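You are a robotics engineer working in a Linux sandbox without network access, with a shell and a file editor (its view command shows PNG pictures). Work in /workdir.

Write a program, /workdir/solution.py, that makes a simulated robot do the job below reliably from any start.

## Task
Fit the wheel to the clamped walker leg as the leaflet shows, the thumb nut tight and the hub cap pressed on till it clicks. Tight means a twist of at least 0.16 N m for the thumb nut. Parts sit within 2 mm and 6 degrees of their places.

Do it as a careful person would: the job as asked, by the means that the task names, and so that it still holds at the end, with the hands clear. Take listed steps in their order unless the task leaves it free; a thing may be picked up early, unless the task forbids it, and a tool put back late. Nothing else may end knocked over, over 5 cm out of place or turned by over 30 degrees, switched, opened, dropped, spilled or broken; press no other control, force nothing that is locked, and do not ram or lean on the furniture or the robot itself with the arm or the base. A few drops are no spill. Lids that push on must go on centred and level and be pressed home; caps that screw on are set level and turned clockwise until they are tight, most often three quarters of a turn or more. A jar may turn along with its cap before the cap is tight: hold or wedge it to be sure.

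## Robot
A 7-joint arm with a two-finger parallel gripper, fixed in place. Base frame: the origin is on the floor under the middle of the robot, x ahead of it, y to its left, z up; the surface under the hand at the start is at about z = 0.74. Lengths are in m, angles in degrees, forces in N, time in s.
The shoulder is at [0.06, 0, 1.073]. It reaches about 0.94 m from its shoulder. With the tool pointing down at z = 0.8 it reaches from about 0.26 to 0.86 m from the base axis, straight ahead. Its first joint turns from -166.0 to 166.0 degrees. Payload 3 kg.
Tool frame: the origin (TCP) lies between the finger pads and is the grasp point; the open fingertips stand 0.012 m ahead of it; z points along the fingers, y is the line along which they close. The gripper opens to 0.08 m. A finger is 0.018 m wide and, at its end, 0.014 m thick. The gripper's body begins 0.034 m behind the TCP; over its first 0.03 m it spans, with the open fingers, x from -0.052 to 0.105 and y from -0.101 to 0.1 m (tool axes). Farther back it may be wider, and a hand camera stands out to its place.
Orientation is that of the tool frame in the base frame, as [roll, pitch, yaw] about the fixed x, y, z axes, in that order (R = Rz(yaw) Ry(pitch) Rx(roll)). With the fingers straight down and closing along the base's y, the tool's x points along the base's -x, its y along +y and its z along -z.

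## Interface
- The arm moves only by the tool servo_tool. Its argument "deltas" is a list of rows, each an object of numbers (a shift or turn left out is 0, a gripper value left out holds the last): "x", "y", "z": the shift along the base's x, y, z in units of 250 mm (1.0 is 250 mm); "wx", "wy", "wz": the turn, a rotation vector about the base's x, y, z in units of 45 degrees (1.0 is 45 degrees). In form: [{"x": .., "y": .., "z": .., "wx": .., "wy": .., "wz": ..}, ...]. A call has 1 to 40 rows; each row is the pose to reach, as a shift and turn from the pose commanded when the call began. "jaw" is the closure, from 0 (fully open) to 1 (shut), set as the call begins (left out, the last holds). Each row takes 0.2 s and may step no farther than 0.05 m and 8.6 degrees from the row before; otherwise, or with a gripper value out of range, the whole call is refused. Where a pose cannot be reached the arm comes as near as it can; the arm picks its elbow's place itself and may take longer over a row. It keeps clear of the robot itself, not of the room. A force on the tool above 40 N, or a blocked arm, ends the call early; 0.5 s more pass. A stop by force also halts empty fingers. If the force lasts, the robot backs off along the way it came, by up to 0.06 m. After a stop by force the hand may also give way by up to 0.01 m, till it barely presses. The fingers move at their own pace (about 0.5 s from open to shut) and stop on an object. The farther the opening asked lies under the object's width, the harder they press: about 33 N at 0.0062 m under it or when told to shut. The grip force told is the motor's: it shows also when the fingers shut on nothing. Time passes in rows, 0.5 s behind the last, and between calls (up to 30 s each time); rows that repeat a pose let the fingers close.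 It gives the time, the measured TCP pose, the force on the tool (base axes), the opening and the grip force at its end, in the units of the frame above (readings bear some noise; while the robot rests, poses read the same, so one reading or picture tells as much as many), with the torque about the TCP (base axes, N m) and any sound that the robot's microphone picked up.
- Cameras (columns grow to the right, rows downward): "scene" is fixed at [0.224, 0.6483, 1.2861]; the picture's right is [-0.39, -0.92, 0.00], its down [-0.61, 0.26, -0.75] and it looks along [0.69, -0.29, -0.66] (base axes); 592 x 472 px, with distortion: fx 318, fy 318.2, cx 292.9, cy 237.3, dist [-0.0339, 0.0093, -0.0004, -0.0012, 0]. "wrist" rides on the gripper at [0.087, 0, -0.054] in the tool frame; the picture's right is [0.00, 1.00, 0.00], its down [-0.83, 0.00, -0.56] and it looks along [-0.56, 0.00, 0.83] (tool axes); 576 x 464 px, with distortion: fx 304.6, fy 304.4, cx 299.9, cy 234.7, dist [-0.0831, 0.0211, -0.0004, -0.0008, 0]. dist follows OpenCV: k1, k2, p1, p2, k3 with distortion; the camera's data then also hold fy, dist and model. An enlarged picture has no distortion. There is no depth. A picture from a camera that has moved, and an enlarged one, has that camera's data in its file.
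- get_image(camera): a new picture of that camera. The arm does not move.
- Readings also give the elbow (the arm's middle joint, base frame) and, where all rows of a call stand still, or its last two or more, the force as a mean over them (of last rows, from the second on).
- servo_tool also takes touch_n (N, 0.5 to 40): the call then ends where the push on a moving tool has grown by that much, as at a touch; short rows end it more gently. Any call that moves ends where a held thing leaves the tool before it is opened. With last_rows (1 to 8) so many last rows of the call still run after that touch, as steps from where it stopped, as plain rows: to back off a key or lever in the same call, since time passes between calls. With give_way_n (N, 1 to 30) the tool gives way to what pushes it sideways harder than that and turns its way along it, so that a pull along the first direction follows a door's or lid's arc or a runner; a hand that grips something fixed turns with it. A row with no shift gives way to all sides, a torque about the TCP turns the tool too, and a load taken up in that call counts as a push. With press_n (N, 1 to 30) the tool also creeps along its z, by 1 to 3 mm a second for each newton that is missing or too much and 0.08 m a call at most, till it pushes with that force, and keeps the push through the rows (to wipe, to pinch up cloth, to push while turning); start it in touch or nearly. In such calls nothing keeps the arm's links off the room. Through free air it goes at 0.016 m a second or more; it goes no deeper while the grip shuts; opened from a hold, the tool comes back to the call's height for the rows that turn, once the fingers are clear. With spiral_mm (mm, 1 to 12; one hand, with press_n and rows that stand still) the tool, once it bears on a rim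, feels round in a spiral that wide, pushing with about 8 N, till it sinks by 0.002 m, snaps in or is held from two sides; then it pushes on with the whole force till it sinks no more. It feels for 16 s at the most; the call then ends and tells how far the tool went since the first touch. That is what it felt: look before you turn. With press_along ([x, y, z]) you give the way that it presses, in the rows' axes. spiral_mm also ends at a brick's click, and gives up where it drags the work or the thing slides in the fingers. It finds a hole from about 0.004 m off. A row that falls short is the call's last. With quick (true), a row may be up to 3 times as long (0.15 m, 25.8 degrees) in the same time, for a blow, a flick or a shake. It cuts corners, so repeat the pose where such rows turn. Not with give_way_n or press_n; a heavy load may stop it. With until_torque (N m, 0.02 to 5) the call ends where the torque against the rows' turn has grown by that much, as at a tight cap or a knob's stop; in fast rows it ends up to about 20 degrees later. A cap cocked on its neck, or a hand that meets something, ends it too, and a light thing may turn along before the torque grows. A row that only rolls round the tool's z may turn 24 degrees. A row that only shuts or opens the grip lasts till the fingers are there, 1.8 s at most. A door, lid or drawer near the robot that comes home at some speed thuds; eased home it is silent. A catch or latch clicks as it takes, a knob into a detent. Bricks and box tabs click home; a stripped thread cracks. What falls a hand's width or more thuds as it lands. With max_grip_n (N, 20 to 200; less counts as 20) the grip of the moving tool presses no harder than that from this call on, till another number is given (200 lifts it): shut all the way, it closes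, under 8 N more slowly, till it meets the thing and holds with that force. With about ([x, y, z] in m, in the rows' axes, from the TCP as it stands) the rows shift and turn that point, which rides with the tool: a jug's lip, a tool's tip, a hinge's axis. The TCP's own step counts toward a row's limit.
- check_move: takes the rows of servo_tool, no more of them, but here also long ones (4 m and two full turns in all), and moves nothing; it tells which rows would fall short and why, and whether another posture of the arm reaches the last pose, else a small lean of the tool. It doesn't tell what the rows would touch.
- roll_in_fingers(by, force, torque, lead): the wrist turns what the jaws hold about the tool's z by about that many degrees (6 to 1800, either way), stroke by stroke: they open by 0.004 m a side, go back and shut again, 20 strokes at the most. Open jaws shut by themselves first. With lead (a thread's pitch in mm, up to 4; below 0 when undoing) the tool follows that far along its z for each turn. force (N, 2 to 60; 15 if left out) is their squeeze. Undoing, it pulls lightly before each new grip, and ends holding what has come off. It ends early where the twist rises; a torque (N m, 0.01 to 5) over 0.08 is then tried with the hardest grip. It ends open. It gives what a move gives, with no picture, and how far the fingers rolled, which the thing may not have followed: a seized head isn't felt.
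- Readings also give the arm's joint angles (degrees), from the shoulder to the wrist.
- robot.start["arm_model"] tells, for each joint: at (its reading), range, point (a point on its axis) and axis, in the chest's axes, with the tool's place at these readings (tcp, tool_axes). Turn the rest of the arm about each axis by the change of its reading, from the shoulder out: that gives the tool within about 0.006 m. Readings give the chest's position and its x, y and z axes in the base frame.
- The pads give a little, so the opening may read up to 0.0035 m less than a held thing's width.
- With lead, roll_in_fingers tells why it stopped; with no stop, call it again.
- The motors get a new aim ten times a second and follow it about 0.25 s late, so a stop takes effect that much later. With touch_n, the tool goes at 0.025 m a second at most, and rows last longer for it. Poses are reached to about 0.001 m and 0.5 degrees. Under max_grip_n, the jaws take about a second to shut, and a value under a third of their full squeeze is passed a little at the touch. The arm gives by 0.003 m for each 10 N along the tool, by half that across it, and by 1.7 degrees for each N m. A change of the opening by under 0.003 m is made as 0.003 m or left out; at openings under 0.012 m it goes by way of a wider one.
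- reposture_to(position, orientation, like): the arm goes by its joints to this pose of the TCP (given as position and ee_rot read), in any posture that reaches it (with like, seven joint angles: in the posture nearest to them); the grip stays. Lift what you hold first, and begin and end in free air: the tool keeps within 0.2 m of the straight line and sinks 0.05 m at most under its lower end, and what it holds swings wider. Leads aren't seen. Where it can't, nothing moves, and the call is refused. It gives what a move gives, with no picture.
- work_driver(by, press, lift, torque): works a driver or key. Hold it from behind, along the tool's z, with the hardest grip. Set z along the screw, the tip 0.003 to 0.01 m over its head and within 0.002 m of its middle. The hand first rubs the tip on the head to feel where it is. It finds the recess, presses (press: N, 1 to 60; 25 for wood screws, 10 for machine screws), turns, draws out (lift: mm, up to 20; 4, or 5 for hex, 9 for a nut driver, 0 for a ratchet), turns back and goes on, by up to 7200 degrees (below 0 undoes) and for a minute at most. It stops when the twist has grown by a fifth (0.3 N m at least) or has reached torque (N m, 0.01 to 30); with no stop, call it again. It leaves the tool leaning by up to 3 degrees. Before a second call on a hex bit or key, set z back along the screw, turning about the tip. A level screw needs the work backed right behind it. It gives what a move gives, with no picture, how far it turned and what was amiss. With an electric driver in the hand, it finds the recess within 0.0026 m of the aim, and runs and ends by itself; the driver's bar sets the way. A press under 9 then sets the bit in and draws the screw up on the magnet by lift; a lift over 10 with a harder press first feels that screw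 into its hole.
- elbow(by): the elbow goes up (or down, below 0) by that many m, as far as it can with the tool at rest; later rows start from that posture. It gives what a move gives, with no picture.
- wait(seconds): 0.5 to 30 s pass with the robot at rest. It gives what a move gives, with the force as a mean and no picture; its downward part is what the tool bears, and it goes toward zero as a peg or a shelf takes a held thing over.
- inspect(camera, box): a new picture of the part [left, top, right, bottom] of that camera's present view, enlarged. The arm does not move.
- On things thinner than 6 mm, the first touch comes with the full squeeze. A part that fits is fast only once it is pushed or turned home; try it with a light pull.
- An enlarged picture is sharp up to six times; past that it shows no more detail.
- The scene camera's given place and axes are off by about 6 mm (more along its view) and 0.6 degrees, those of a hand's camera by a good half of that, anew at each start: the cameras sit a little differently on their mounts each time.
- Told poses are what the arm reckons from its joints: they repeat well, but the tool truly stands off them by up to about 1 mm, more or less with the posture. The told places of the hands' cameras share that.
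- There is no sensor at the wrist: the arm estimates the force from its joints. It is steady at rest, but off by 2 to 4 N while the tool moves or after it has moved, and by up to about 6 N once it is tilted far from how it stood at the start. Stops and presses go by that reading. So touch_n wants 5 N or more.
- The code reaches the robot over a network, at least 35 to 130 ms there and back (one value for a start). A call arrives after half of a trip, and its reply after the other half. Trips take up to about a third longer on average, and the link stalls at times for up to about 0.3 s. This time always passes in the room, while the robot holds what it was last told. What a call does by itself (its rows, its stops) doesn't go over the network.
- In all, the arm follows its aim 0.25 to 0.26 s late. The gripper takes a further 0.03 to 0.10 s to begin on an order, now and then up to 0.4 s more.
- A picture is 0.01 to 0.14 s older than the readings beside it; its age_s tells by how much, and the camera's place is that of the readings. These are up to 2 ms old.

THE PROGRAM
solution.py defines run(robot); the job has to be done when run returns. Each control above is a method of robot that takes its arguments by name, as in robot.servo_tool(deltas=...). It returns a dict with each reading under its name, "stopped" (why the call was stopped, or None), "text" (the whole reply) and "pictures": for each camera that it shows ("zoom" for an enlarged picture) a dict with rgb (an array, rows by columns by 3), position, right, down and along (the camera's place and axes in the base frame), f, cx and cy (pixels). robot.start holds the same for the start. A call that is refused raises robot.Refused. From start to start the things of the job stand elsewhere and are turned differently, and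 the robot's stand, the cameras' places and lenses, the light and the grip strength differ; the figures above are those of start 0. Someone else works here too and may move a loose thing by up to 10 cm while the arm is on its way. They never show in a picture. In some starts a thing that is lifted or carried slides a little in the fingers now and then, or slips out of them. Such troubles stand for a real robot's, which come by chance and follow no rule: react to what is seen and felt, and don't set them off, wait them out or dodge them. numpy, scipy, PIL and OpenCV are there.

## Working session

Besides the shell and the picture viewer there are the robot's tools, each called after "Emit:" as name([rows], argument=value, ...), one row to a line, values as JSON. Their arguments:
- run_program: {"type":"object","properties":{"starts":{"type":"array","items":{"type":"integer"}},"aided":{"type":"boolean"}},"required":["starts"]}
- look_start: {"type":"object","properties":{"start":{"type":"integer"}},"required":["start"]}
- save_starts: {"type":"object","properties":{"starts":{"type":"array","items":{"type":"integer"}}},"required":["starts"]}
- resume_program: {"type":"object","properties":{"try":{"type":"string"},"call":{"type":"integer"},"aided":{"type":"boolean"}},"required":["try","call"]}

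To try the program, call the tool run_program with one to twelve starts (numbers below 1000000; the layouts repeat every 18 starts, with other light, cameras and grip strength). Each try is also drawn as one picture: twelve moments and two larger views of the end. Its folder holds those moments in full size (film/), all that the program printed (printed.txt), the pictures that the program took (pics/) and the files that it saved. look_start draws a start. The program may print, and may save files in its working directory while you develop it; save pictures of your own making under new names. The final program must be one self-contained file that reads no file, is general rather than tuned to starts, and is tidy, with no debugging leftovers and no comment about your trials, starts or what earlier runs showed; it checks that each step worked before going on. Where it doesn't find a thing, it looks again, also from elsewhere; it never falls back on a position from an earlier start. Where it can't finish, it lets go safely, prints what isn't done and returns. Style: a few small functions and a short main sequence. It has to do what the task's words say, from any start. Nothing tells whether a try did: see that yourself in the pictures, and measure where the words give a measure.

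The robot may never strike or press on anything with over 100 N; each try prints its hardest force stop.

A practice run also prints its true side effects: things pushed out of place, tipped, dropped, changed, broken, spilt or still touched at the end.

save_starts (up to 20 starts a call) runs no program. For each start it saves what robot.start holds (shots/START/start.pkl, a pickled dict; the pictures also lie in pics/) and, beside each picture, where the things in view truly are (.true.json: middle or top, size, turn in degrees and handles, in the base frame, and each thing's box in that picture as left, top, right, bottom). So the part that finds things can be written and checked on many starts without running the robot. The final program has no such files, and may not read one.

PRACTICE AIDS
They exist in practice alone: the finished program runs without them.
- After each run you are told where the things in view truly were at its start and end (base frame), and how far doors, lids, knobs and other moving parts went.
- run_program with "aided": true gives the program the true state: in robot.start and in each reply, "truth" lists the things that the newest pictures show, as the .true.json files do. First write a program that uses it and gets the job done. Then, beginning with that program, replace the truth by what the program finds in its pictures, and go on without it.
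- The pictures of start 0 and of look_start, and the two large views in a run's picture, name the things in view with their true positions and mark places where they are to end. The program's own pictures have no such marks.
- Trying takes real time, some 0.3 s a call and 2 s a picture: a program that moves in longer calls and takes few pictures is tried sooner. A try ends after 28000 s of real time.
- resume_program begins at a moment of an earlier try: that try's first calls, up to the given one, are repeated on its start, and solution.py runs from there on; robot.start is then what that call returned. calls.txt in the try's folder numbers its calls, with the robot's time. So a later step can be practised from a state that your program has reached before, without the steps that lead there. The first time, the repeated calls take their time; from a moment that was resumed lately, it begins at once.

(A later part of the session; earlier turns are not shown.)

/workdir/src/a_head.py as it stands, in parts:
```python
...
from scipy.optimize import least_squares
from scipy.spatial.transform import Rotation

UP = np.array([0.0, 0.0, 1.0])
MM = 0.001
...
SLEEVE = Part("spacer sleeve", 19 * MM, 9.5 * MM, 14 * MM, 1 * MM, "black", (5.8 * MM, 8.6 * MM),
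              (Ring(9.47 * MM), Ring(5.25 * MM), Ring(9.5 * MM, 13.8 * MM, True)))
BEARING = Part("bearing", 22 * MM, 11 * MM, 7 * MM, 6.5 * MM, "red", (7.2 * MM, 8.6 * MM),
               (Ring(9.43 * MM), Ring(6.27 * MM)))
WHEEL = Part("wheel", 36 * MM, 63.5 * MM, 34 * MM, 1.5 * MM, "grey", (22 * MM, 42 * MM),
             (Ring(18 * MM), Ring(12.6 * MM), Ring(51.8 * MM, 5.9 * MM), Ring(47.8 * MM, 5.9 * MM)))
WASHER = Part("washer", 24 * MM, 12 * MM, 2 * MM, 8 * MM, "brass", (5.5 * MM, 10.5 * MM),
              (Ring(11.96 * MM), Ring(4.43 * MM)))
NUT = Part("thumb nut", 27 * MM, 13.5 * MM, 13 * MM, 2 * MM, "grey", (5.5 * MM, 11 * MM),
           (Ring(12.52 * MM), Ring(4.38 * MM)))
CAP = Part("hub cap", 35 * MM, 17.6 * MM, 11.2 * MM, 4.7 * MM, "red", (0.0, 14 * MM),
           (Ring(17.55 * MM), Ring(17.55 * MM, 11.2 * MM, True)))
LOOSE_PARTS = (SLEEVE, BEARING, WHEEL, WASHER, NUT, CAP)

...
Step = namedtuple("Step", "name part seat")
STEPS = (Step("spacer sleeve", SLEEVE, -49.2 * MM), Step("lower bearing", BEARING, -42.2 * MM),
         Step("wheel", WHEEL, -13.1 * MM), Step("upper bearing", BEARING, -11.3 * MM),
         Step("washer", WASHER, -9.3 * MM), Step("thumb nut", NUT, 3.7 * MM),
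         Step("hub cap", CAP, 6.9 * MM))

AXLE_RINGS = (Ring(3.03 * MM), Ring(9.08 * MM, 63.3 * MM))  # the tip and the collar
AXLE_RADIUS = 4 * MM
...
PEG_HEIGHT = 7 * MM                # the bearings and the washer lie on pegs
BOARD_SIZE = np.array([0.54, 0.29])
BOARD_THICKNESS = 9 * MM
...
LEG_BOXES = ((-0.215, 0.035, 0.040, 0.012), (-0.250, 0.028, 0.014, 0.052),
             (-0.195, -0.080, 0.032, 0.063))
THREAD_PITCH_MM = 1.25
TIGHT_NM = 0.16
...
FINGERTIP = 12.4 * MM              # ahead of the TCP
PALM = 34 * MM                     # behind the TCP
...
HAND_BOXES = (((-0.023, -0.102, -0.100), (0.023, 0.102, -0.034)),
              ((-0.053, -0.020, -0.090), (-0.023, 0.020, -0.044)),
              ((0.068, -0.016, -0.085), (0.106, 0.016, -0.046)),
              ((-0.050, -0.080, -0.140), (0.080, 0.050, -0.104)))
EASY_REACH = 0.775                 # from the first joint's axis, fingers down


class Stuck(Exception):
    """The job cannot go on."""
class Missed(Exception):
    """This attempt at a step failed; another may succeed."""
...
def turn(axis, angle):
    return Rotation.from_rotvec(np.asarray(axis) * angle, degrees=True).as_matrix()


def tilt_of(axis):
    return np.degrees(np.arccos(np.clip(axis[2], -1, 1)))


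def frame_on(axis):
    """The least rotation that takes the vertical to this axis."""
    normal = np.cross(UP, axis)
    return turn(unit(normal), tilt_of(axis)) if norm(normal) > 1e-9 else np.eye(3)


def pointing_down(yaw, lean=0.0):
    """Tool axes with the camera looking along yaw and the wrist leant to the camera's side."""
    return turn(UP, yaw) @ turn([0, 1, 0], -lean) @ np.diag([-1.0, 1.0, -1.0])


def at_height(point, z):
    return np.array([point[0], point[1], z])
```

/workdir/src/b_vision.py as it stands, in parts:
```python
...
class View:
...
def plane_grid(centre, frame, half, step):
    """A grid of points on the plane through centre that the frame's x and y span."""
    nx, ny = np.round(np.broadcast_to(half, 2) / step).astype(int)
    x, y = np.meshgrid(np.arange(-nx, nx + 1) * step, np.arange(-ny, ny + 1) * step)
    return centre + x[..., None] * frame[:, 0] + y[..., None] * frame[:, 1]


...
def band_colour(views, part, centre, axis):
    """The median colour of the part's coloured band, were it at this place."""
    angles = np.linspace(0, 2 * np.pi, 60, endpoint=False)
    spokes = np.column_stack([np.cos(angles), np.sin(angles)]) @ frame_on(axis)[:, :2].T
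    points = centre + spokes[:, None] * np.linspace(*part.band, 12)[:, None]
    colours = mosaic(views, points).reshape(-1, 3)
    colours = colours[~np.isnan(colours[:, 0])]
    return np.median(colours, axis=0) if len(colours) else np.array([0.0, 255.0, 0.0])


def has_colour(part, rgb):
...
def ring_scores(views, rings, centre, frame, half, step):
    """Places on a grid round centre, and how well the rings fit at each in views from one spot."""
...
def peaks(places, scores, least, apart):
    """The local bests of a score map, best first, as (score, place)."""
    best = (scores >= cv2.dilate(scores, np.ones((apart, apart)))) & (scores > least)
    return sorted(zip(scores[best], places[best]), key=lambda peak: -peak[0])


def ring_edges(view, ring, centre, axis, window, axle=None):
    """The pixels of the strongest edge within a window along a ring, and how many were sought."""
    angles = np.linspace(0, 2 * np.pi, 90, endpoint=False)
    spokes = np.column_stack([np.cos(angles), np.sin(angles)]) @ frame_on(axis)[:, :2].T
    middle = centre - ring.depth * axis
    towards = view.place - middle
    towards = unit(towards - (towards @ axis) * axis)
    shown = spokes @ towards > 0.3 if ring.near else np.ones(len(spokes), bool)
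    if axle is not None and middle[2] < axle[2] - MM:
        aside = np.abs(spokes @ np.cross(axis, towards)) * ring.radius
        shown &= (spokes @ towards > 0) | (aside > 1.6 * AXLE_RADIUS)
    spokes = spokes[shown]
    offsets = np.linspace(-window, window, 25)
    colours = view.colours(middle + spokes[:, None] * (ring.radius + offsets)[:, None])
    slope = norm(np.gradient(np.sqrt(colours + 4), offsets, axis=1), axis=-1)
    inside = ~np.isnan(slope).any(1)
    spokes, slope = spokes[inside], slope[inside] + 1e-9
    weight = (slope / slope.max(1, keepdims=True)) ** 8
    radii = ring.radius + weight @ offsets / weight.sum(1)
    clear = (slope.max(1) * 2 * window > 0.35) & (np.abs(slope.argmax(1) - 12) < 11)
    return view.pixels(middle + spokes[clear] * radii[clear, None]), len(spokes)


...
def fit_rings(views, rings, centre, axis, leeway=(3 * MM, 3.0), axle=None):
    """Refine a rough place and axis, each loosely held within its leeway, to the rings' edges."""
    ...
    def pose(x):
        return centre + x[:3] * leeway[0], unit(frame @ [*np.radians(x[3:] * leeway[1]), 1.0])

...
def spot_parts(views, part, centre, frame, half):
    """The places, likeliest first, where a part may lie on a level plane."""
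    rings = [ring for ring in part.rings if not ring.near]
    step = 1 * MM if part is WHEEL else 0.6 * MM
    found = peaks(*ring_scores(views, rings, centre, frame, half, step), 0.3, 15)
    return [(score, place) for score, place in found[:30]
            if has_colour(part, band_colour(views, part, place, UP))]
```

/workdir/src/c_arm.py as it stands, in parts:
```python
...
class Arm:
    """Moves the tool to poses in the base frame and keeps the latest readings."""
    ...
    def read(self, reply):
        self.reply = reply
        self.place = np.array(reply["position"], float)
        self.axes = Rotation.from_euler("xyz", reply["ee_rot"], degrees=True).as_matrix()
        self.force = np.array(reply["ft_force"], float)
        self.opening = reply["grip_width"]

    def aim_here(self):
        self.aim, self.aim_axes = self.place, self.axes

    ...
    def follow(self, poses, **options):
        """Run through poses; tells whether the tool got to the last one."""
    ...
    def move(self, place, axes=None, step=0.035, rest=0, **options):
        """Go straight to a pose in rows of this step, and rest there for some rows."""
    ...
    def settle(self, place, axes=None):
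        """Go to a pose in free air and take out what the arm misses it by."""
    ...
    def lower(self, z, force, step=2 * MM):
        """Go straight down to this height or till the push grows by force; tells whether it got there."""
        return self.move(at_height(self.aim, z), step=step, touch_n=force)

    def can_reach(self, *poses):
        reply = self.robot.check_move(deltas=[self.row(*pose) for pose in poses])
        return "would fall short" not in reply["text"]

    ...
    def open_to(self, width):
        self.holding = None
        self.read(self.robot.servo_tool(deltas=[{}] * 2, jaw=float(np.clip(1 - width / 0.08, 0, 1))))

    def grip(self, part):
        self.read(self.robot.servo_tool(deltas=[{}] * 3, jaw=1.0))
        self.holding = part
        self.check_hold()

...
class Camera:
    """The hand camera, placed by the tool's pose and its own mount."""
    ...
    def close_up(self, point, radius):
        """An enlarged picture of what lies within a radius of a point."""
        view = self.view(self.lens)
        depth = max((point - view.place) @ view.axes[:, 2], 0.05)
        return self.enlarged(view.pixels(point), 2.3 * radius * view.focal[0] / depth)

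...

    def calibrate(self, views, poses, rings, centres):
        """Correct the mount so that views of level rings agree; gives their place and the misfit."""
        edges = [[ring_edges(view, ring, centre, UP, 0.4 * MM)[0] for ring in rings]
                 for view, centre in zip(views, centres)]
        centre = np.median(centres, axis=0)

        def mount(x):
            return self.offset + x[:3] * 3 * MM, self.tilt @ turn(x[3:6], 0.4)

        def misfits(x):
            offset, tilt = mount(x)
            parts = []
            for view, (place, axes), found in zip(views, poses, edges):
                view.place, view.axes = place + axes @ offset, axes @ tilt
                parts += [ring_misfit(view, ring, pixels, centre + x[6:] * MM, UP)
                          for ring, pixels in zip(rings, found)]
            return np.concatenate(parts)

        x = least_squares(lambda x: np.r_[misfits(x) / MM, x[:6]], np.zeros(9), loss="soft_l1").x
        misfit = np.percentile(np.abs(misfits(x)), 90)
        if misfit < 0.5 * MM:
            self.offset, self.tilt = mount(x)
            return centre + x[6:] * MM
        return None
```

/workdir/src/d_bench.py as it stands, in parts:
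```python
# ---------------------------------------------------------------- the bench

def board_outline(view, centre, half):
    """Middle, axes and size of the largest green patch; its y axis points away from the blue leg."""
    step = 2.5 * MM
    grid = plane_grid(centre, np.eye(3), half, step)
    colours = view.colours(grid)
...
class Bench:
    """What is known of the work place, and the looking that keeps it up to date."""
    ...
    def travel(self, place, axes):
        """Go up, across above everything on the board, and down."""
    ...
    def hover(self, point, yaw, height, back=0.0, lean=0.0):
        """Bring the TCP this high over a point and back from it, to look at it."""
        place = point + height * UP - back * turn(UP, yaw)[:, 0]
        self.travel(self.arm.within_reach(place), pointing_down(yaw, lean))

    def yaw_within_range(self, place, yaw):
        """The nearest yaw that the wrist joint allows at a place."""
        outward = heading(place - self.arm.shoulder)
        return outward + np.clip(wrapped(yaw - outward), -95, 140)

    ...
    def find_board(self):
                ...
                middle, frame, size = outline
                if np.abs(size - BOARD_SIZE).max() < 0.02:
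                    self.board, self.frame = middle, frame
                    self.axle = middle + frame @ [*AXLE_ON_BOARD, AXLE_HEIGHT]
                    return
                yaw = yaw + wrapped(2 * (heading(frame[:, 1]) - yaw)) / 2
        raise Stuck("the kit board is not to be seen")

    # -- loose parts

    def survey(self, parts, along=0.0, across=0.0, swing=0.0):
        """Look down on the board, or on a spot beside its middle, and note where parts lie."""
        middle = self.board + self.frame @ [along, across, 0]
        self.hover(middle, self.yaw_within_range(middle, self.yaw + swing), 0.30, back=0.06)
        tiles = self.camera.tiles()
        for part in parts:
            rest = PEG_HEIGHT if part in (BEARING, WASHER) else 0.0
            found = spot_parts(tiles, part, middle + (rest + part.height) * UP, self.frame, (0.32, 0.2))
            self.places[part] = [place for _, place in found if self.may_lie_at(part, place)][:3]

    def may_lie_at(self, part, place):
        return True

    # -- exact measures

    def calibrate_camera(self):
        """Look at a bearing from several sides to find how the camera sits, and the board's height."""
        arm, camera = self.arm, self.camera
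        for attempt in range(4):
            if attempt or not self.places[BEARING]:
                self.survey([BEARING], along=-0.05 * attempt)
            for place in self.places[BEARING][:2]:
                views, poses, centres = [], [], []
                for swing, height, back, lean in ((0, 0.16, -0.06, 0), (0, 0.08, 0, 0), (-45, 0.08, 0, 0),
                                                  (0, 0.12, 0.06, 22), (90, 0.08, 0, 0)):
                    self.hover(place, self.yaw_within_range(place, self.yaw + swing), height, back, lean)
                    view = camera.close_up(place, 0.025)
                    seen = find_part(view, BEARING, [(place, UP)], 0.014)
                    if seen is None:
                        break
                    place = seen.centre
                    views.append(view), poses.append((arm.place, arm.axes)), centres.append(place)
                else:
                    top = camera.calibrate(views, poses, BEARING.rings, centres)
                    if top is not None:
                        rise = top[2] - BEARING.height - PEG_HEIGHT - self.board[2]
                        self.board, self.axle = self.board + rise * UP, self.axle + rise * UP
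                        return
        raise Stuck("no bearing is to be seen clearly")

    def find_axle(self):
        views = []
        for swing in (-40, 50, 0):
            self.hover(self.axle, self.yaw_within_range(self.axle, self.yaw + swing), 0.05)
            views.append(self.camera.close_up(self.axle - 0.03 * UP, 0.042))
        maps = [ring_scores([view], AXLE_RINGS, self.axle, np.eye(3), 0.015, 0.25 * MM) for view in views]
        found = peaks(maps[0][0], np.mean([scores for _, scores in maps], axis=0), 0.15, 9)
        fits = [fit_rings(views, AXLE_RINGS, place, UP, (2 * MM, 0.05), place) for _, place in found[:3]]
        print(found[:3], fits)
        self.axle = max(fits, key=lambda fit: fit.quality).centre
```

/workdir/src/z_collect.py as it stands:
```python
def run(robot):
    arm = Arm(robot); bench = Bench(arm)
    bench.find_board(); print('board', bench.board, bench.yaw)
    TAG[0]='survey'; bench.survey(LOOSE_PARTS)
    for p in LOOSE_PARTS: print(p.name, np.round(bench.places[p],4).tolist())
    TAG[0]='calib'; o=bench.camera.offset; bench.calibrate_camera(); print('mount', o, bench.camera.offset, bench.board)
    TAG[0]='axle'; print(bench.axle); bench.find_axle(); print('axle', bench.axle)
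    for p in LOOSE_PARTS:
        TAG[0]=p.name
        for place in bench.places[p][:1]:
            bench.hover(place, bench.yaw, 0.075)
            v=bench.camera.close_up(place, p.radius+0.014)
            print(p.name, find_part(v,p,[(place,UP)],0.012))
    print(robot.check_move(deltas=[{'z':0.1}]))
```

```bash
cd /workdir && python3 - <<'E'
import re
h=open('src/a_head.py').read()
h=h.replace('''LOOSE_PARTS = (SLEEVE, BEARING, WHEEL, WASHER, NUT, CAP)''','''LOOSE_PARTS = (WHEEL, CAP, BEARING, WASHER, NUT, SLEEVE)  # the easiest to tell first''')
h=h.replace('''         Step("hub cap", CAP, 6.9 * MM))
''','''         Step("hub cap", CAP, 6.9 * MM))
WHEEL_STEP = STEPS[2]
''')
h=h.replace('''EASY_REACH = 0.775                 # from the first joint's axis, fingers down
''','''WRIST = 0.207                      # the wrist joint behind the TCP
EASY_REACH = 0.775                 # of the wrist from the first joint's axis, fingers down
GRIP_ROOM = 13 * MM                # the jaws open this much wider than a part
LOOK_HEIGHT = 75 * MM              # of the TCP over a part for a close look
''')
open('src/a_head.py','w').write(h)

d=open('src/d_bench.py').read()
a=d.index('    # -- loose parts'); b=d.index('    # -- exact measures')
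d=d[:a]+'''    # -- loose parts

    def floor_at(self, place):
        """The height of the board, or of the table beside it."""
        on_board = (np.abs((place - self.board) @ self.frame)[:2] < BOARD_SIZE / 2).all()
        return self.board[2] - (0 if on_board else BOARD_THICKNESS)

    def on_leg(self, place):
        along, across, _ = (place - self.axle) @ self.frame
        return any(first < along < last and abs(across) < half for first, last, half, _ in LEG_BOXES)

    def to_fit(self, part):
        """How many of this part are not on the axle yet."""
        return sum(step.part is part and step not in self.fitted for step in STEPS)

    def lying(self):
        """The loose parts with their likeliest places."""
        return [(part, place) for part in LOOSE_PARTS for place in self.places[part][:self.to_fit(part)]]

    def survey(self, along=0.0, across=0.0, swing=0.0):
        """Look down on the board, or on a spot beside its middle, and note where parts lie."""
        middle = self.board + self.frame @ [along, across, 0]
        self.hover(middle, self.yaw_within_range(middle, self.yaw + swing), 0.30, back=0.06)
        tiles = self.camera.tiles()
        self.places = {part: [] for part in LOOSE_PARTS}
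        for part in filter(self.to_fit, LOOSE_PARTS):
            rest = PEG_HEIGHT if part in (BEARING, WASHER) else 0.0
            found = spot_parts(tiles, part, middle + (rest + part.height) * UP, self.frame, (0.32, 0.2))
            taken = self.lying()
            self.places[part] = [place for place in found if not self.on_leg(place) and
                                 all(apart(place, spot) > other.radius for other, spot in taken)][:3]

    def look_closely(self, part, place):
        """The part, if it lies about here at a height that fits it."""
        seen = find_part(self.camera.close_up(place, part.radius + 16 * MM), part, [(place, UP)], 14 * MM)
        if seen is None:
            return None
        rest = seen.centre[2] - part.height - self.floor_at(seen.centre)
        on_peg = part in (BEARING, WASHER) and abs(rest - PEG_HEIGHT) < 3 * MM
        return seen if on_peg or abs(rest) < 3 * MM else None

    def obstacles(self, besides, fitted):
        """Points on the tops of all things but the one at a place, with these steps done."""
        points = [plane_grid(at_height(self.axle + self.frame[:, 0] * (first + last) / 2, self.board[2] + height),
                             self.frame, ((last - first) / 2, half), 4 * MM).reshape(-1, 3)
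                  for first, last, half, height in LEG_BOXES]
        points += [disc(self.axle, AXLE_RADIUS)]
        points += [disc(self.axle + step.seat * UP, step.part.radius) for step in fitted]
        tops = [(part.radius, place) for part, place in self.lying()] + [(AXLE_RADIUS, peg) for peg in self.pegs]
        points += [disc(place, radius) for radius, place in tops if apart(place, besides) > 10 * MM]
        return np.vstack(points)

    def free_spot(self, part, near):
        """The nearest place on the board with room all round, out from under the fitted wheel."""
        spots = plane_grid(self.board, self.frame, BOARD_SIZE / 2 - 0.04, 0.01).reshape(-1, 3)
        room = cKDTree(self.obstacles(near, STEPS[:3])[:, :2]).query(spots[:, :2])[0] - part.radius
        good = (apart(spots, self.axle) > 0.145) & (apart(spots, self.arm.shoulder) < EASY_REACH)
        cost = apart(spots, near) + 10 * np.maximum(0.04 - room, 0)
        return at_height(spots[good][cost[good].argmin()], self.board[2] + part.height)

'''+d[b:]
a=d.index('    def calibrate_camera')
d=d[:a]+'''    def sight_from_around(self, place):
        """Views of a bearing from several sides, with the tool's poses and where each puts it."""
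        looks = []
        for swing, height, back, lean in ((0, 0.16, -0.06, 0), (0, 0.08, 0, 0), (-45, 0.08, 0, 0),
                                          (0, 0.12, 0.06, 22), (90, 0.08, 0, 0)):
            self.hover(place, self.yaw_within_range(place, self.yaw + swing), height, back, lean)
            view = self.camera.close_up(place, 0.025)
            seen = find_part(view, BEARING, [(place, UP)], 0.014)
            if seen is None:
                return None
            place = seen.centre
            looks.append((view, (self.arm.place, self.arm.axes), place))
        return looks

    def calibrate_camera(self):
        """Find how the camera sits on the hand, and the board's height."""
        for viewpoint in VIEWPOINTS:
            self.survey(*viewpoint)
            for place in self.places[BEARING][:2]:
                looks = self.sight_from_around(place)
                top = self.camera.calibrate(BEARING.rings, *zip(*looks)) if looks else None
                if top is not None:
                    rise = top[2] - BEARING.height - self.board[2]
                    rise -= PEG_HEIGHT if rise > PEG_HEIGHT / 2 else 0
                    self.board, self.axle = self.board + rise * UP, self.axle + rise * UP
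                    return
        raise Stuck("no bearing is to be seen clearly")

    def find_axle(self):
        for swings in ((-40, 50, 0), (-20, 25, 70)):
            views = []
            for swing in swings:
                self.hover(self.axle, self.yaw_within_range(self.axle, self.yaw + swing), 0.05)
                views.append(self.camera.close_up(self.axle - 0.03 * UP, 0.042))
            maps = [ring_scores([view], AXLE_RINGS, self.axle, np.eye(3), 0.015, 0.25 * MM) for view in views]
            found = peaks(maps[0][0], np.mean([scores for _, scores in maps], axis=0), 0.3, 9)
            if found:
                rough = found[0][1]
                self.axle = fit_rings(views, AXLE_RINGS, rough, UP, (2 * MM, 0.05), rough).centre
                return
        raise Stuck("the axle is not to be seen clearly")

    def height_on_axle(self, step):
        """How far above its seat the step's part sits on the axle, or None; follows the axle's tip."""
        part, seat = step.part, self.axle + step.seat * UP
        top = max(part.height, step.seat + 10 * MM)
        for swing in (0, 45):
            self.hover(self.axle, self.yaw_within_range(self.axle, self.yaw + swing), 0.05)
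            view = self.camera.close_up(seat + (top - step.seat) / 3 * UP, part.radius + (top - step.seat) / 2)
            guesses = [(self.axle + z * UP, UP) for z in np.arange(step.seat, top, 6 * MM)]
            seen = find_part(view, part, guesses, 4 * MM, self.axle)
            if seen and apart(seen.centre, self.axle) < 4 * MM:
                if swing == 0 and step.seat < 0:
                    self.follow_tip(view)
                ray = seen.centre - view.place
                return view.place[2] + ray[2] * apart(self.axle, view.place) / norm(ray[:2]) - seat[2]
        return None

    def follow_tip(self, view):
        """The leg may have shifted a little on the board."""
        found = peaks(*ring_scores([view], AXLE_RINGS[:1], self.axle, np.eye(3), 2.5 * MM, 0.2 * MM), 0.4, 9)
        if found:
            self.axle = found[0][1]


'''
d=d.replace('''# ---------------------------------------------------------------- the bench
''','''# ---------------------------------------------------------------- the bench

# Where to look for parts: along and across the board from its middle, and the swing of the view.
VIEWPOINTS = ((0, 0, 0), (0.08, 0, 40), (-0.08, 0, -40), (0.25, 0, 0), (0, 0.15, 0), (0, -0.1, 0), (-0.25, 0, 0))

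''')
open('src/d_bench.py','w').write(d)

h=open('src/a_head.py').read()
h=h.replace('from scipy.spatial.transform','from scipy.spatial import cKDTree\nfrom scipy.spatial.transform')
h=h.rstrip()+'''


def apart(first, second):
    """The level distance between places."""
    return norm((first - second)[..., :2], axis=-1)


def circle(count, axis=UP):
    """Unit vectors all round an axis."""
    angles = np.linspace(0, 2 * np.pi, count, endpoint=False)
    return np.column_stack([np.cos(angles), np.sin(angles)]) @ frame_on(axis)[:, :2].T


def disc(centre, radius):
    return np.vstack([centre + r * circle(48) for r in np.arange(radius, 0, -6 * MM)])


'''
open('src/a_head.py','w').write(h)

v=open('src/b_vision.py').read()
v=v.replace('''    angles = np.linspace(0, 2 * np.pi, 60, endpoint=False)
    spokes = np.column_stack([np.cos(angles), np.sin(angles)]) @ frame_on(axis)[:, :2].T
    points = centre + spokes[:, None] * np.linspace(*part.band, 12)[:, None]
''','''    points = centre + circle(60, axis)[:, None] * np.linspace(*part.band, 12)[:, None]
''')
v=v.replace('''    angles = np.linspace(0, 2 * np.pi, 90, endpoint=False)
    spokes = np.column_stack([np.cos(angles), np.sin(angles)]) @ frame_on(axis)[:, :2].T
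''','''    spokes = circle(90, axis)
''')
v=v.replace('''    return [(score, place) for score, place in found[:30]
            if has_colour(part, band_colour(views, part, place, UP))]''','''    return [place for _, place in found[:30] if has_colour(part, band_colour(views, part, place, UP))]''')
open('src/b_vision.py','w').write(v)
c=open('src/c_arm.py').read()
c=c.replace("def calibrate(self, views, poses, rings, centres):","def calibrate(self, rings, views, poses, centres):").replace("gives their place and the misfit.","gives their place, or None.")
open('src/c_arm.py','w').write(c)
E
cat > src/e_hand.py <<'E'
# ---------------------------------------------------------------- picking and carrying

Grasp = namedtuple("Grasp", "place yaw lean")
Hold = namedtuple("Hold", "centre axis lean")  # a held part's place and axis in tool axes


def clearance(points, place, axes, opening):
    """The least gap between these points and the hand as it comes straight down to a pose."""
    boxes = list(HAND_BOXES)
    for side in (-1, 1):
        for thick, first, last in ((14 * MM, -8 * MM, FINGERTIP), (27 * MM, -PALM, -8 * MM)):
            inner, outer = sorted(side * (opening / 2 + np.array([0, thick])))
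            boxes.append(((-10 * MM, inner, first), (10 * MM, outer, last)))
    local = np.vstack([(points - place - rise * UP) @ axes for rise in np.arange(0, 0.11, 0.02)])
    return min(norm(local - np.clip(local, low, high), axis=1).min(initial=1.0) for low, high in boxes)


def grip_place(bench, part, top, lean):
    """Where the TCP is to grip a part, its fingertips no lower than the surface."""
    tips = FINGERTIP * np.cos(np.radians(lean)) + 9 * MM * np.sin(np.radians(lean))
    return at_height(top, max(top[2] + part.grip, bench.floor_at(top) + tips - 0.5 * MM))


def grasps(bench, part, top, fitted):
    """The grasps of a part that keep the hand clear with these steps done, best first."""
    points = bench.obstacles(top, fitted)
    points = points[apart(points, top) < 0.17]
    for lean in (0, 8, 16, 24):
        place, options = grip_place(bench, part, top, lean), []
        for swing in range(-130, 131, 10):
            yaw = bench.yaw_within_range(top, bench.yaw + swing)
            axes = pointing_down(yaw, lean)
            if apart(place - WRIST * axes[:, 2], bench.arm.shoulder) < EASY_REACH:
                gap = clearance(points, place, axes, part.width + GRIP_ROOM)
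                if gap > 3 * MM:
                    options.append((abs(swing) - 15 * min(gap / MM, 10), yaw))
        yield from (Grasp(place, yaw, lean) for _, yaw in sorted(options))


def plan_grasp(bench, part, top):
    for grasp in grasps(bench, part, top, bench.fitted):
        axes = pointing_down(grasp.yaw, grasp.lean)
        if bench.arm.can_reach((grasp.place + LOOK_HEIGHT * UP, axes), (grasp.place, axes)):
            return grasp
    return None


def approach(bench, part, place):
    """Bring the hand over a part said to lie here; gives its sighting and the grasp, or None."""
    for _ in range(3):
        grasp = plan_grasp(bench, part, place)
        if grasp is None:
            return None
        bench.arm.open_to(part.width + GRIP_ROOM)
        bench.travel(grasp.place + LOOK_HEIGHT * UP, pointing_down(grasp.yaw, grasp.lean))
        seen = bench.look_closely(part, place)
        if seen is None:
            return None
        if apart(seen.centre, place) < 4 * MM:
            return seen, grasp._replace(place=grip_place(bench, part, seen.centre, grasp.lean))
        place = seen.centre
    return None


def search(bench, part):
    """Try the known places of a part, then look over the bench from one spot after another."""
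    for viewpoint in (None,) + VIEWPOINTS:
        if viewpoint:
            bench.survey(*viewpoint)
        while bench.places[part]:
            found = approach(bench, part, bench.places[part].pop(0))
            if found:
                return found
    raise Stuck(f"the {part.name} is not to be found where the hand can take it")


def pick(bench, part):
    """Find a part, grip it and lift it; gives how it sits in the fingers."""
    arm = bench.arm
    seen, grasp = search(bench, part)
    arm.settle(grasp.place + 0.025 * UP)
    arm.lower(grasp.place[2], 8, step=4 * MM)
    if arm.place[2] > grasp.place[2] + 2 * MM:
        bench.places[part] = []
        raise Missed(f"the fingers met something beside the {part.name}")
    arm.grip(part)
    if seen.centre[2] - part.height > bench.floor_at(seen.centre) + PEG_HEIGHT / 2:
        bench.pegs.append(seen.centre)
    hold = Hold((seen.centre - arm.place) @ arm.axes * [1, 0, 1], UP @ arm.axes, grasp.lean)
    arm.move(arm.aim + 0.015 * UP, step=5 * MM)
    return hold


def measure_hold(bench, part, hold):
    """Look at how a part sits in the fingers now, in case it has slid."""
    arm = bench.arm
    centre = arm.place + arm.axes @ hold.centre
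    view = bench.camera.close_up(centre, part.radius + 8 * MM)
    guesses = [(centre, turn(arm.axes[:, 1], tilt) @ arm.axes @ hold.axis) for tilt in (0, -8, 8, -16, 16)]
    seen = find_part(view, part, guesses, 8 * MM)
    if seen is None:
        return hold
    return Hold((seen.centre - arm.place) @ arm.axes, seen.axis @ arm.axes, hold.lean)


def carry(bench, part, hold, spot, yaw):
    """Carry a part over a spot and stand it upright there, its top at the spot's height."""
    arm = bench.arm
    bench.travel(at_height(spot, bench.travel_height), pointing_down(yaw, hold.lean))
    hold = measure_hold(bench, part, hold)
    axes = frame_on(arm.aim_axes @ hold.axis).T @ arm.aim_axes
    place = spot - axes @ hold.centre
    arm.move(at_height(place, arm.aim[2]), axes)
    arm.settle(place, axes)
    return hold


def let_go(arm, part):
    arm.open_to(part.width + 9 * MM)
    arm.move(arm.aim + 0.02 * UP, step=7 * MM)


def set_aside(bench, part, hold):
    """Put the held part down where there is room for the hand."""
    arm = bench.arm
    spot = bench.free_spot(part, arm.place)
    grasp = next((grasp for grasp in grasps(bench, part, spot, bench.fitted) if grasp.lean >= hold.lean), None)
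    carry(bench, part, hold, spot + 0.025 * UP, grasp.yaw if grasp else bench.yaw)
    arm.lower(arm.aim[2] - 0.026, 6)
    let_go(arm, part)
    bench.places[part].insert(0, spot)


def make_room_for_wheel(bench):
    """Move away the parts that the fitted wheel would hang over."""
    for part, place in bench.lying():
        if part is not WHEEL and bench.places[part][0] is place:
            grasp = next(grasps(bench, part, place, STEPS[:3]), None)
            if grasp is None or grasp.lean:
                set_aside(bench, part, pick(bench, part))


E
cat > src/f_steps.py <<'E'
# ---------------------------------------------------------------- the steps

def bring_to_axle(bench, part, clear):
    """Fetch a part and hold it upright over the axle, its underside this far over the tip."""
    hold = pick(bench, part)
    if part is NUT and hold.lean:
        set_aside(bench, part, hold)
        hold = pick(bench, part)
    return carry(bench, part, hold, bench.axle + (part.height + clear) * UP, bench.yaw)


def thread_on(arm, z):
    """Lower the held part along the axle to this height of the TCP, easing it off any catch."""
    start = arm.aim
    for nudge in np.vstack([0.7 * MM * circle(4), 1.3 * MM * circle(6)]):
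        arm.lower(z, 9)
        if arm.place[2] < z + 1.5 * MM:
            return True
        arm.move(arm.aim + 3 * MM * UP)
        arm.settle(at_height(start + nudge, arm.aim[2]))
    return False


def slide_on(bench, step):
    """Take a part down the axle as far as the fingers can go, and let it go."""
    arm, part = bench.arm, step.part
    bring_to_axle(bench, part, 4 * MM)
    over_top = arm.aim[2] - (bench.axle[2] + part.height + 4 * MM)
    lowest = bench.axle[2] - PALM + 5 * MM
    if WHEEL_STEP in bench.fitted:
        lowest = bench.axle[2] + WHEEL_STEP.seat + FINGERTIP + 1.5 * MM
    thread_on(arm, max(bench.axle[2] + step.seat + over_top, lowest))
    if arm.place[2] - over_top - part.height > bench.axle[2] - 4 * MM:
        set_aside(bench, part, Hold(np.array([0, 0, over_top]), -UP, 0))
        raise Missed(f"the {step.name} would not go over the axle's tip")
    let_go(arm, part)


def twist_held(bench):
    """Grip the nut and turn it on by small amounts; gives the twist that it stands."""
    arm = bench.arm
    arm.grip(NUT)
    unloaded, axes, twist = arm.reply["wrist_torque"][2], arm.aim_axes, 0.0
    for _ in range(16):
        arm.move(arm.aim, turn(UP, -0.25) @ arm.aim_axes, rest=2)
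        twist = arm.reply["wrist_torque"][2] - unloaded
        if twist > 1.5 * TIGHT_NM:
            break
    arm.move(arm.aim, axes, rest=1)
    arm.open_to(NUT.width + GRIP_ROOM)
    return twist


def tighten(bench, step):
    """Run the started nut down its thread and prove that it is tight."""
    arm = bench.arm
    for _ in range(7):
        arm.holding = None
        arm.read(arm.robot.roll_in_fingers(by=720, force=15, torque=1.4 * TIGHT_NM, lead=THREAD_PITCH_MM))
        arm.aim_here()
        stopped = arm.reply["stopped"]
        arm.settle(at_height(bench.axle, arm.place[2]), pointing_down(bench.yaw))
        if stopped and twist_held(bench) > 1.5 * TIGHT_NM:
            return
    raise Missed("the thumb nut did not come tight")


def screw_on(bench, step):
    arm = bench.arm
    bring_to_axle(bench, NUT, 4 * MM)
    arm.lower(arm.aim[2] - 10 * MM, 5, step=1 * MM)
    arm.follow([(arm.aim, arm.aim_axes)] * 8, press_n=5)
    tighten(bench, step)


def press_till_click(arm):
    for _ in range(16):
        arm.move(arm.aim - 1.4 * MM * UP, rest=1)
        if "heard: snap" in arm.reply["text"]:
            return True
        if arm.force[2] > 32:
            break
    return False


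def press_on(bench, step):
    arm = bench.arm
    bring_to_axle(bench, CAP, 8 * MM)
    arm.lower(arm.aim[2] - 12 * MM, 5)
    clicked = "heard: snap" in arm.reply["text"] or press_till_click(arm)
    arm.aim_here()
    arm.move(arm.aim)
    let_go(arm, CAP)
    if not clicked:
        raise Missed("the hub cap did not click")


def do_step(bench, step):
    put_on = {NUT: screw_on, CAP: press_on}.get(step.part, slide_on)
    for _ in range(6):
        try:
            if step is WHEEL_STEP:
                make_room_for_wheel(bench)
            put_on(bench, step)
            height = bench.height_on_axle(step)
            if height is None:
                raise Missed(f"the {step.name} is not on the axle")
            if abs(height) > 1.6 * MM:
                raise Stuck(f"the {step.name} sits {height / MM:.1f} mm off its seat")
            bench.fitted.append(step)
            return
        except Missed as trouble:
            print(f"{trouble}; trying again")
    raise Stuck(f"the {step.name} would not go on")


def withdraw(bench):
    arm = bench.arm
    arm.move(at_height(arm.aim, max(arm.aim[2], bench.travel_height + 0.08)), step=0.025)


def run(robot):
    bench = Bench(Arm(robot))
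    try:
        bench.find_board()
        bench.calibrate_camera()
        bench.find_axle()
        for step in STEPS:
            do_step(bench, step)
        print("The wheel is fitted, the thumb nut is tight and the hub cap has clicked on.")
    except (Stuck, robot.Refused) as trouble:
        print(f"Stopped: {trouble}. Not done:", ", ".join(step.name for step in STEPS if step not in bench.fitted))
    withdraw(bench)
E
cat > src/dev.py <<'E'


# ---- development logging
import pickle as _pk, time as _tm, functools as _ft
np.set_printoptions(precision=4, suppress=True, linewidth=200)
TAG=['start']; _LOG=[]; _ARM=[None]; _FITS=[]
def _t(): return f"[{_ARM[0].reply['t']:6.1f}]" if _ARM[0] else ''
def _f(x):
    if isinstance(x,Part) or isinstance(x,Step): return x.name
    if isinstance(x,Sighting): return f"S({np.round(x.centre,4)} tilt {tilt_of(x.axis):.1f} q{x.quality:.2f})"
    if isinstance(x,Hold): return f"H({np.round(x.centre*1000,1)} ax {np.round(np.degrees(x.axis[:2]),1)} lean {x.lean})"
    if isinstance(x,Grasp): return f"G({np.round(x.place,4)} yaw {x.yaw:.0f} lean {x.lean})"
    if isinstance(x,(Bench,Arm,View,Camera)): return ''
    if isinstance(x,tuple): return ' '.join(map(_f,x))
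    if isinstance(x,(float,np.floating)): return f'{x:.4f}'
    if isinstance(x,np.ndarray): return str(np.round(x,4))
    return str(x)
def _trace(owner,name,after=None,args=True):
    f=owner[name] if isinstance(owner,dict) else getattr(owner,name)
    @_ft.wraps(f)
    def g(*a,**k):
        old=TAG[0]; TAG[0]=name+':'+' '.join(x.name for x in a if isinstance(x,(Part,Step)))
        try: r=f(*a,**k)
        finally: TAG[0]=old
        print(_t(),name,_f(a) if args else '','->',_f(r),after(*a) if after else '')
        return r
    if isinstance(owner,dict): owner[name]=g
    else: setattr(owner,name,g)
_view0=Camera.view
def _view(self, picture):
    v=_view0(self,picture)
    if picture is not self.lens:
        _LOG.append(dict(tag=TAG[0],pic={k:(x if k!='rgb' else cv2.imencode('.png',x)[1]) for k,x in dict(picture).items()},place=v.place,axes=v.axes,p=self.arm.place,R=self.arm.axes,t=self.arm.reply['t'],calls=[]))
    return v
Camera.view=_view
_find0=find_part
def find_part(view,part,guesses,half,*a,**k):
    r=_find0(view,part,guesses,half,*a,**k)
    _LOG[-1]['calls'].append((part.name,guesses,half,a,None if r is None else tuple(r)))
    if r is None: print(_t(),'   NOT SEEN',part.name,TAG[0],'pic',len(_LOG)-1)
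    elif not TAG[0].startswith(('look_c','calib','sight')): print(_t(),'   seen',_f(r),'pic',len(_LOG)-1)
    return r
_read0=Arm.read
def _read(self,reply):
    _read0(self,reply); _ARM[0]=self
    txt=reply.get('text','')
    extra=[l for l in txt.split('\n') if l.startswith(('heard','stopped','strokes')) or 'short by' in l]
    if extra: print(_t(),'   !',' | '.join(extra)[:200],self.place,self.force,self.opening)
Arm.read=_read
_trace(Bench,'find_board',lambda b:f'{b.board} yaw {b.yaw:.1f}')
_trace(Bench,'survey',lambda b,*a:'; '.join(f'{p.name} {np.round(np.array(v)[:,:2],3).tolist()}' for p,v in b.places.items() if v))
_trace(Bench,'calibrate_camera',lambda b:f'{b.camera.offset} {b.board}')
_trace(Bench,'find_axle',lambda b:f'{b.axle}')
_trace(Bench,'look_closely')
_trace(Bench,'height_on_axle',lambda b,*a:f'axle {b.axle}')
_G=globals()
_trace(_G,'plan_grasp')
_trace(_G,'measure_hold')
_trace(_G,'set_aside',lambda b,p,*a:f'{b.places[p][0]}')
_trace(_G,'thread_on',lambda a,*x:f'{a.place} {a.force}')
_trace(_G,'twist_held',lambda b,*x:f'{b.arm.place}')
_run0=run
def run(robot):
    t=_tm.time()
    try: _run0(robot)
    finally:
        _pk.dump(_LOG,open('log.pkl','wb')); print('pictures',len(_LOG),'cpu',round(_tm.process_time(),1),'wall',round(_tm.time()-t))
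E
cat > build.sh <<'E'
#!/bin/sh
cd /workdir
cat src/a_head.py src/b_vision.py src/c_arm.py src/d_bench.py src/e_hand.py src/f_steps.py > final.py
if [ "$1" = final ]; then cp final.py solution.py; else cat final.py src/dev.py > solution.py; fi
python3 -m pyflakes final.py 2>/dev/null; python3 -c "import solution"; wc -l final.py
E
chmod +x build.sh; rm src/z_collect.py; ./build.sh
```

```text
987 final.py
```

Emit:
run_program(starts=[0])

```text
start 0: the program ran to its end; ended at 232 s after 158 calls; force stops 0; side effects: none; picture: runs/012_start0/film.png
truly, at the start (base frame, m): spacer sleeve middle [0.529, 0.388, 0.756], turned 49.0 degrees; wheel bearing middle [0.455, 0.22, 0.759], turned -90.0 degrees; walker wheel middle [0.522, 0.63, 0.766], turned -5.0 degrees; wheel bearing middle [0.53, 0.22, 0.759], turned -90.0 degrees; brass washer middle [0.455, 0.295, 0.758], turned -90.0 degrees; thumb nut middle [0.518, 0.502, 0.755], turned 47.0 degrees; hub cap middle [0.525, 0.32, 0.757], turned -90.0 degrees; clamped walker leg middle [0.615, 0.333, 0.806], turned -90.0 degrees; wheel kit board middle [0.53, 0.42, 0.75], turned -90.0 degrees; day cup middle [0.61, 0.026, 0.755], turned -90.0 degrees
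truly, at the end (base frame, m): walker wheel middle [0.616, 0.44, 0.834], turned -5.0 degrees; wheel bearing middle [0.615, 0.44, 0.852], turned -80.0 degrees; brass washer middle [0.455, 0.295, 0.758], turned -90.0 degrees; thumb nut middle [0.49, 0.512, 0.755], turned 47.0 degrees; hub cap middle [0.525, 0.32, 0.757], turned -90.0 degrees; clamped walker leg middle [0.615, 0.333, 0.806], turned -90.0 degrees; wheel kit board middle [0.53, 0.42, 0.75], turned -90.0 degrees; walker wheel leaflet middle [0.896, 0.491, 0.873], turned -77.0 degrees
 far along as the tool got [0.616  0.4414 0.867 ] [-1.1 -1.8  0. ] 0.0208
[ 131.1] thread_on  0.8361 -> True [0.6151 0.4412 0.8355] [-0.5 -0.4  0.5]
[ 135.8]    seen S([0.6157 0.4413 0.8218] tilt 0.3 q0.64) pic 21
[ 135.8] height_on_axle  lower bearing -> 0.0001 axle [0.615  0.4407 0.8651]
[ 135.8] plan_grasp  thumb nut [0.518  0.5054 0.762 ] -> G([0.518  0.5054 0.764 ] yaw -0 lean 0) 
[ 142.2] look_closely  thumb nut [0.518  0.5054 0.762 ] -> S([0.5172 0.5031 0.7637] tilt 0.5 q0.84) 
[ 152.1]    seen S([0.4877 0.5127 0.9126] tilt 0.4 q0.83) pic 23
[ 152.1] measure_hold  thumb nut H([ 0.3 -0.   1.8] ax [-0.2 -0. ] lean 0) -> H([ 0.9 -0.3  1.8] ax [-0.3 -0.4] lean 0) 
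[ 159.5]    ! stopped in row 14: the force on the tool changed by as much as was asked; the commanded pose now lies on the row's line, as far along as the tool got [0.4899 0.5132 0.7658] [ 0.2 -2.3  0.8] 0.0254
[ 161.7] set_aside  thumb nut H([ 0.3 -0.   1.8] ax [-0.2 -0. ] lean 0) -> None [0.4888 0.5126 0.7632]
[ 161.7] plan_grasp  wheel [0.5218 0.6336 0.783 ] -> G([0.5218 0.6336 0.7845] yaw -0 lean 8) 
[ 167.8] look_closely  wheel [0.5218 0.6336 0.783 ] -> S([0.5211 0.631  0.7845] tilt 0.4 q0.61) 
[ 179.2]    seen S([0.6154 0.4397 0.9136] tilt 0.3 q0.43) pic 25
[ 179.2] measure_hold  wheel H([-0.5  0.   1.3] ax [-7.8  0.3] lean 8) -> H([-0.2 -0.5  1.2] ax [-7.6 -0. ] lean 8) 
[ 189.7] thread_on  0.8532 -> True [0.6147 0.4411 0.8535] [-0.2 -1.2 -0.9]
[ 194.7]    seen S([0.6152 0.4409 0.8519] tilt 0.5 q0.52) pic 26
[ 194.7] height_on_axle  wheel -> 0.0005 axle [0.6148 0.4407 0.8651]
[ 194.7] plan_grasp  bearing [0.53   0.2252 0.763 ] -> G([0.53   0.2252 0.7695] yaw -10 lean 0) 
[ 202.3] look_closely  bearing [0.53   0.2252 0.763 ] -> S([0.5305 0.221  0.7637] tilt 0.3 q0.95) 
[ 202.3] plan_grasp  bearing [0.5305 0.221  0.7637] -> G([0.5305 0.221  0.7702] yaw -10 lean 0) 
[ 207.8] look_closely  bearing [0.5305 0.221  0.7637] -> S([0.5304 0.2208 0.7635] tilt 0.3 q0.93) 
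[ 219.9]    seen S([0.614  0.4406 0.9093] tilt 0.3 q0.80) pic 29
[ 219.9] measure_hold  bearing H([ 0.6 -0.   6.3] ax [ 0.1 -0.2] lean 0) -> H([ 1.  -0.3  5.6] ax [-0.1 -0.4] lean 0) 
[ 225.2] thread_on  0.8659 -> True [0.616  0.4411 0.8664] [ 0.1 -1.3  0.5]
[ 229.9]    seen S([0.6156 0.4407 0.8562] tilt 8.0 q0.93) pic 30
[ 229.9] height_on_axle  upper bearing -> 0.0035 axle [0.6148 0.4407 0.8651]
Stopped: the upper bearing sits 3.5 mm off its seat. Not done: upper bearing, washer, thumb nut, hub cap
pictures 31 cpu 38.8 wall 151
```

```bash
cd /workdir && cut -c1-220 runs/012_start0/printed.txt | head -32; cat > pics.py <<'E'
import sys,pickle,cv2,numpy as np
L=pickle.load(open(f'runs/{sys.argv[1]}/log.pkl','rb'))
ims=[]
for i in map(int,sys.argv[3:]):
    im=cv2.imdecode(L[i]['pic']['rgb'],1)[...,::-1].copy()
    cv2.putText(im,f"{i} {L[i]['tag']}",(5,18),0,.55,(0,255,255),1); ims.append(cv2.resize(im,(480,387)))
c=int(sys.argv[2])
while len(ims)%c: ims.append(ims[0]*0)
cv2.imwrite('/tmp/m.png',np.vstack([np.hstack(ims[i:i+c]) for i in range(0,len(ims),c)]))
E
python3 pics.py 012_start0 3 17 18 25 26 29 30; wc -l src/*
```

```text
[   3.5] find_board  -> None [0.5288 0.4226 0.749 ] yaw -0.0
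[   5.7] survey  0 0 0 -> None wheel [[0.522, 0.634], [0.514, 0.334], [0.509, 0.5]]; hub cap [[0.525, 0.325], [0.451, 0.229], [0.529, 0.231]]; bearing [[0.456, 0.225], [0.53, 0.225]]; washer [[0.456, 0.299], [0.452, 0.30
[  45.1] calibrate_camera  -> None [ 0.0878 -0.0027 -0.055 ] [0.5288 0.4226 0.7502]
[  57.6] find_axle  -> None [0.6148 0.4409 0.8651]
[  57.6] plan_grasp  spacer sleeve [0.5294 0.392  0.763 ] -> G([0.5294 0.392  0.764 ] yaw -0 lean 0) 
[  63.2] look_closely  spacer sleeve [0.5294 0.392  0.763 ] -> S([0.5292 0.3892 0.7636] tilt 0.5 q0.63) 
[  73.4]    seen S([0.6146 0.4404 0.9153] tilt 1.0 q0.45) pic 16
[  73.4] measure_hold  spacer sleeve H([0.3 0.  0.6] ax [0.2 0.1] lean 0) -> H([ 0.  -0.3 -0.2] ax [-0.6 -0.5] lean 0) 
[  82.8] thread_on  0.8361 -> True [0.6153 0.4408 0.8364] [ 0.5 -1.1  1.6]
[  87.6]    seen S([0.6157 0.441  0.8146] tilt 0.6 q0.72) pic 17
[  87.6] height_on_axle  spacer sleeve -> -0.0001 axle [0.615  0.4409 0.8651]
[  87.6] plan_grasp  bearing [0.4562 0.2252 0.763 ] -> G([0.4562 0.2252 0.7695] yaw -0 lean 0) 
[  94.7] look_closely  bearing [0.4562 0.2252 0.763 ] -> S([0.4555 0.2208 0.7638] tilt 0.2 q0.89) 
[  94.7] plan_grasp  bearing [0.4555 0.2208 0.7638] -> G([0.4555 0.2208 0.7703] yaw -0 lean 0) 
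[ 100.2] look_closely  bearing [0.4555 0.2208 0.7638] -> S([0.4553 0.2206 0.7638] tilt 0.2 q0.81) 
[ 111.2]    seen S([0.6137 0.4405 0.9094] tilt 0.2 q0.80) pic 20
[ 111.2] measure_hold  bearing H([0.4 0.  6.1] ax [0.1 0.1] lean 0) -> H([ 0.6 -0.3  5.5] ax [0.  0.1] lean 0) 
[ 117.1]    ! stopped in row 11: the force on the tool changed by as much as was asked; the commanded pose now lies on the row's line, as far along as the tool got [0.6157 0.4412 0.8668] [-0.5 -2.   0.2] 0.0208
[ 120.7]    ! stopped in row 5: the force on the tool changed by as much as was asked; the commanded pose now lies on the row's line, as far along as the tool got [0.6159 0.4409 0.867 ] [-1.3 -1.8 -0.4] 0.0208
[ 124.4]    ! stopped in row 5: the force on the tool changed by as much as was asked; the commanded pose now lies on the row's line, as far along as the tool got [0.616  0.4414 0.867 ] [-1.1 -1.8  0. ] 0.0208
[ 131.1] thread_on  0.8361 -> True [0.6151 0.4412 0.8355] [-0.5 -0.4  0.5]
[ 135.8]    seen S([0.6157 0.4413 0.8218] tilt 0.3 q0.64) pic 21
[ 135.8] height_on_axle  lower bearing -> 0.0001 axle [0.615  0.4407 0.8651]
[ 135.8] plan_grasp  thumb nut [0.518  0.5054 0.762 ] -> G([0.518  0.5054 0.764 ] yaw -0 lean 0) 
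[ 142.2] look_closely  thumb nut [0.518  0.5054 0.762 ] -> S([0.5172 0.5031 0.7637] tilt 0.5 q0.84) 
[ 152.1]    seen S([0.4877 0.5127 0.9126] tilt 0.4 q0.83) pic 23
[ 152.1] measure_hold  thumb nut H([ 0.3 -0.   1.8] ax [-0.2 -0. ] lean 0) -> H([ 0.9 -0.3  1.8] ax [-0.3 -0.4] lean 0) 
[ 159.5]    ! stopped in row 14: the force on the tool changed by as much as was asked; the commanded pose now lies on the row's line, as far along as the tool got [0.4899 0.5132 0.7658] [ 0.2 -2.3  0.8] 0.0254
[ 161.7] set_aside  thumb nut H([ 0.3 -0.   1.8] ax [-0.2 -0. ] lean 0) -> None [0.4888 0.5126 0.7632]
[ 161.7] plan_grasp  wheel [0.5218 0.6336 0.783 ] -> G([0.5218 0.6336 0.7845] yaw -0 lean 8) 
[ 167.8] look_closely  wheel [0.5218 0.6336 0.783 ] -> S([0.5211 0.631  0.7845] tilt 0.4 q0.61) 
[ 179.2]    seen S([0.6154 0.4397 0.9136] tilt 0.3 q0.43) pic 25
  138 src/a_head.py
  198 src/b_vision.py
  152 src/c_arm.py
  224 src/d_bench.py
   67 src/dev.py
  142 src/e_hand.py
  133 src/f_steps.py
 1054 total
```

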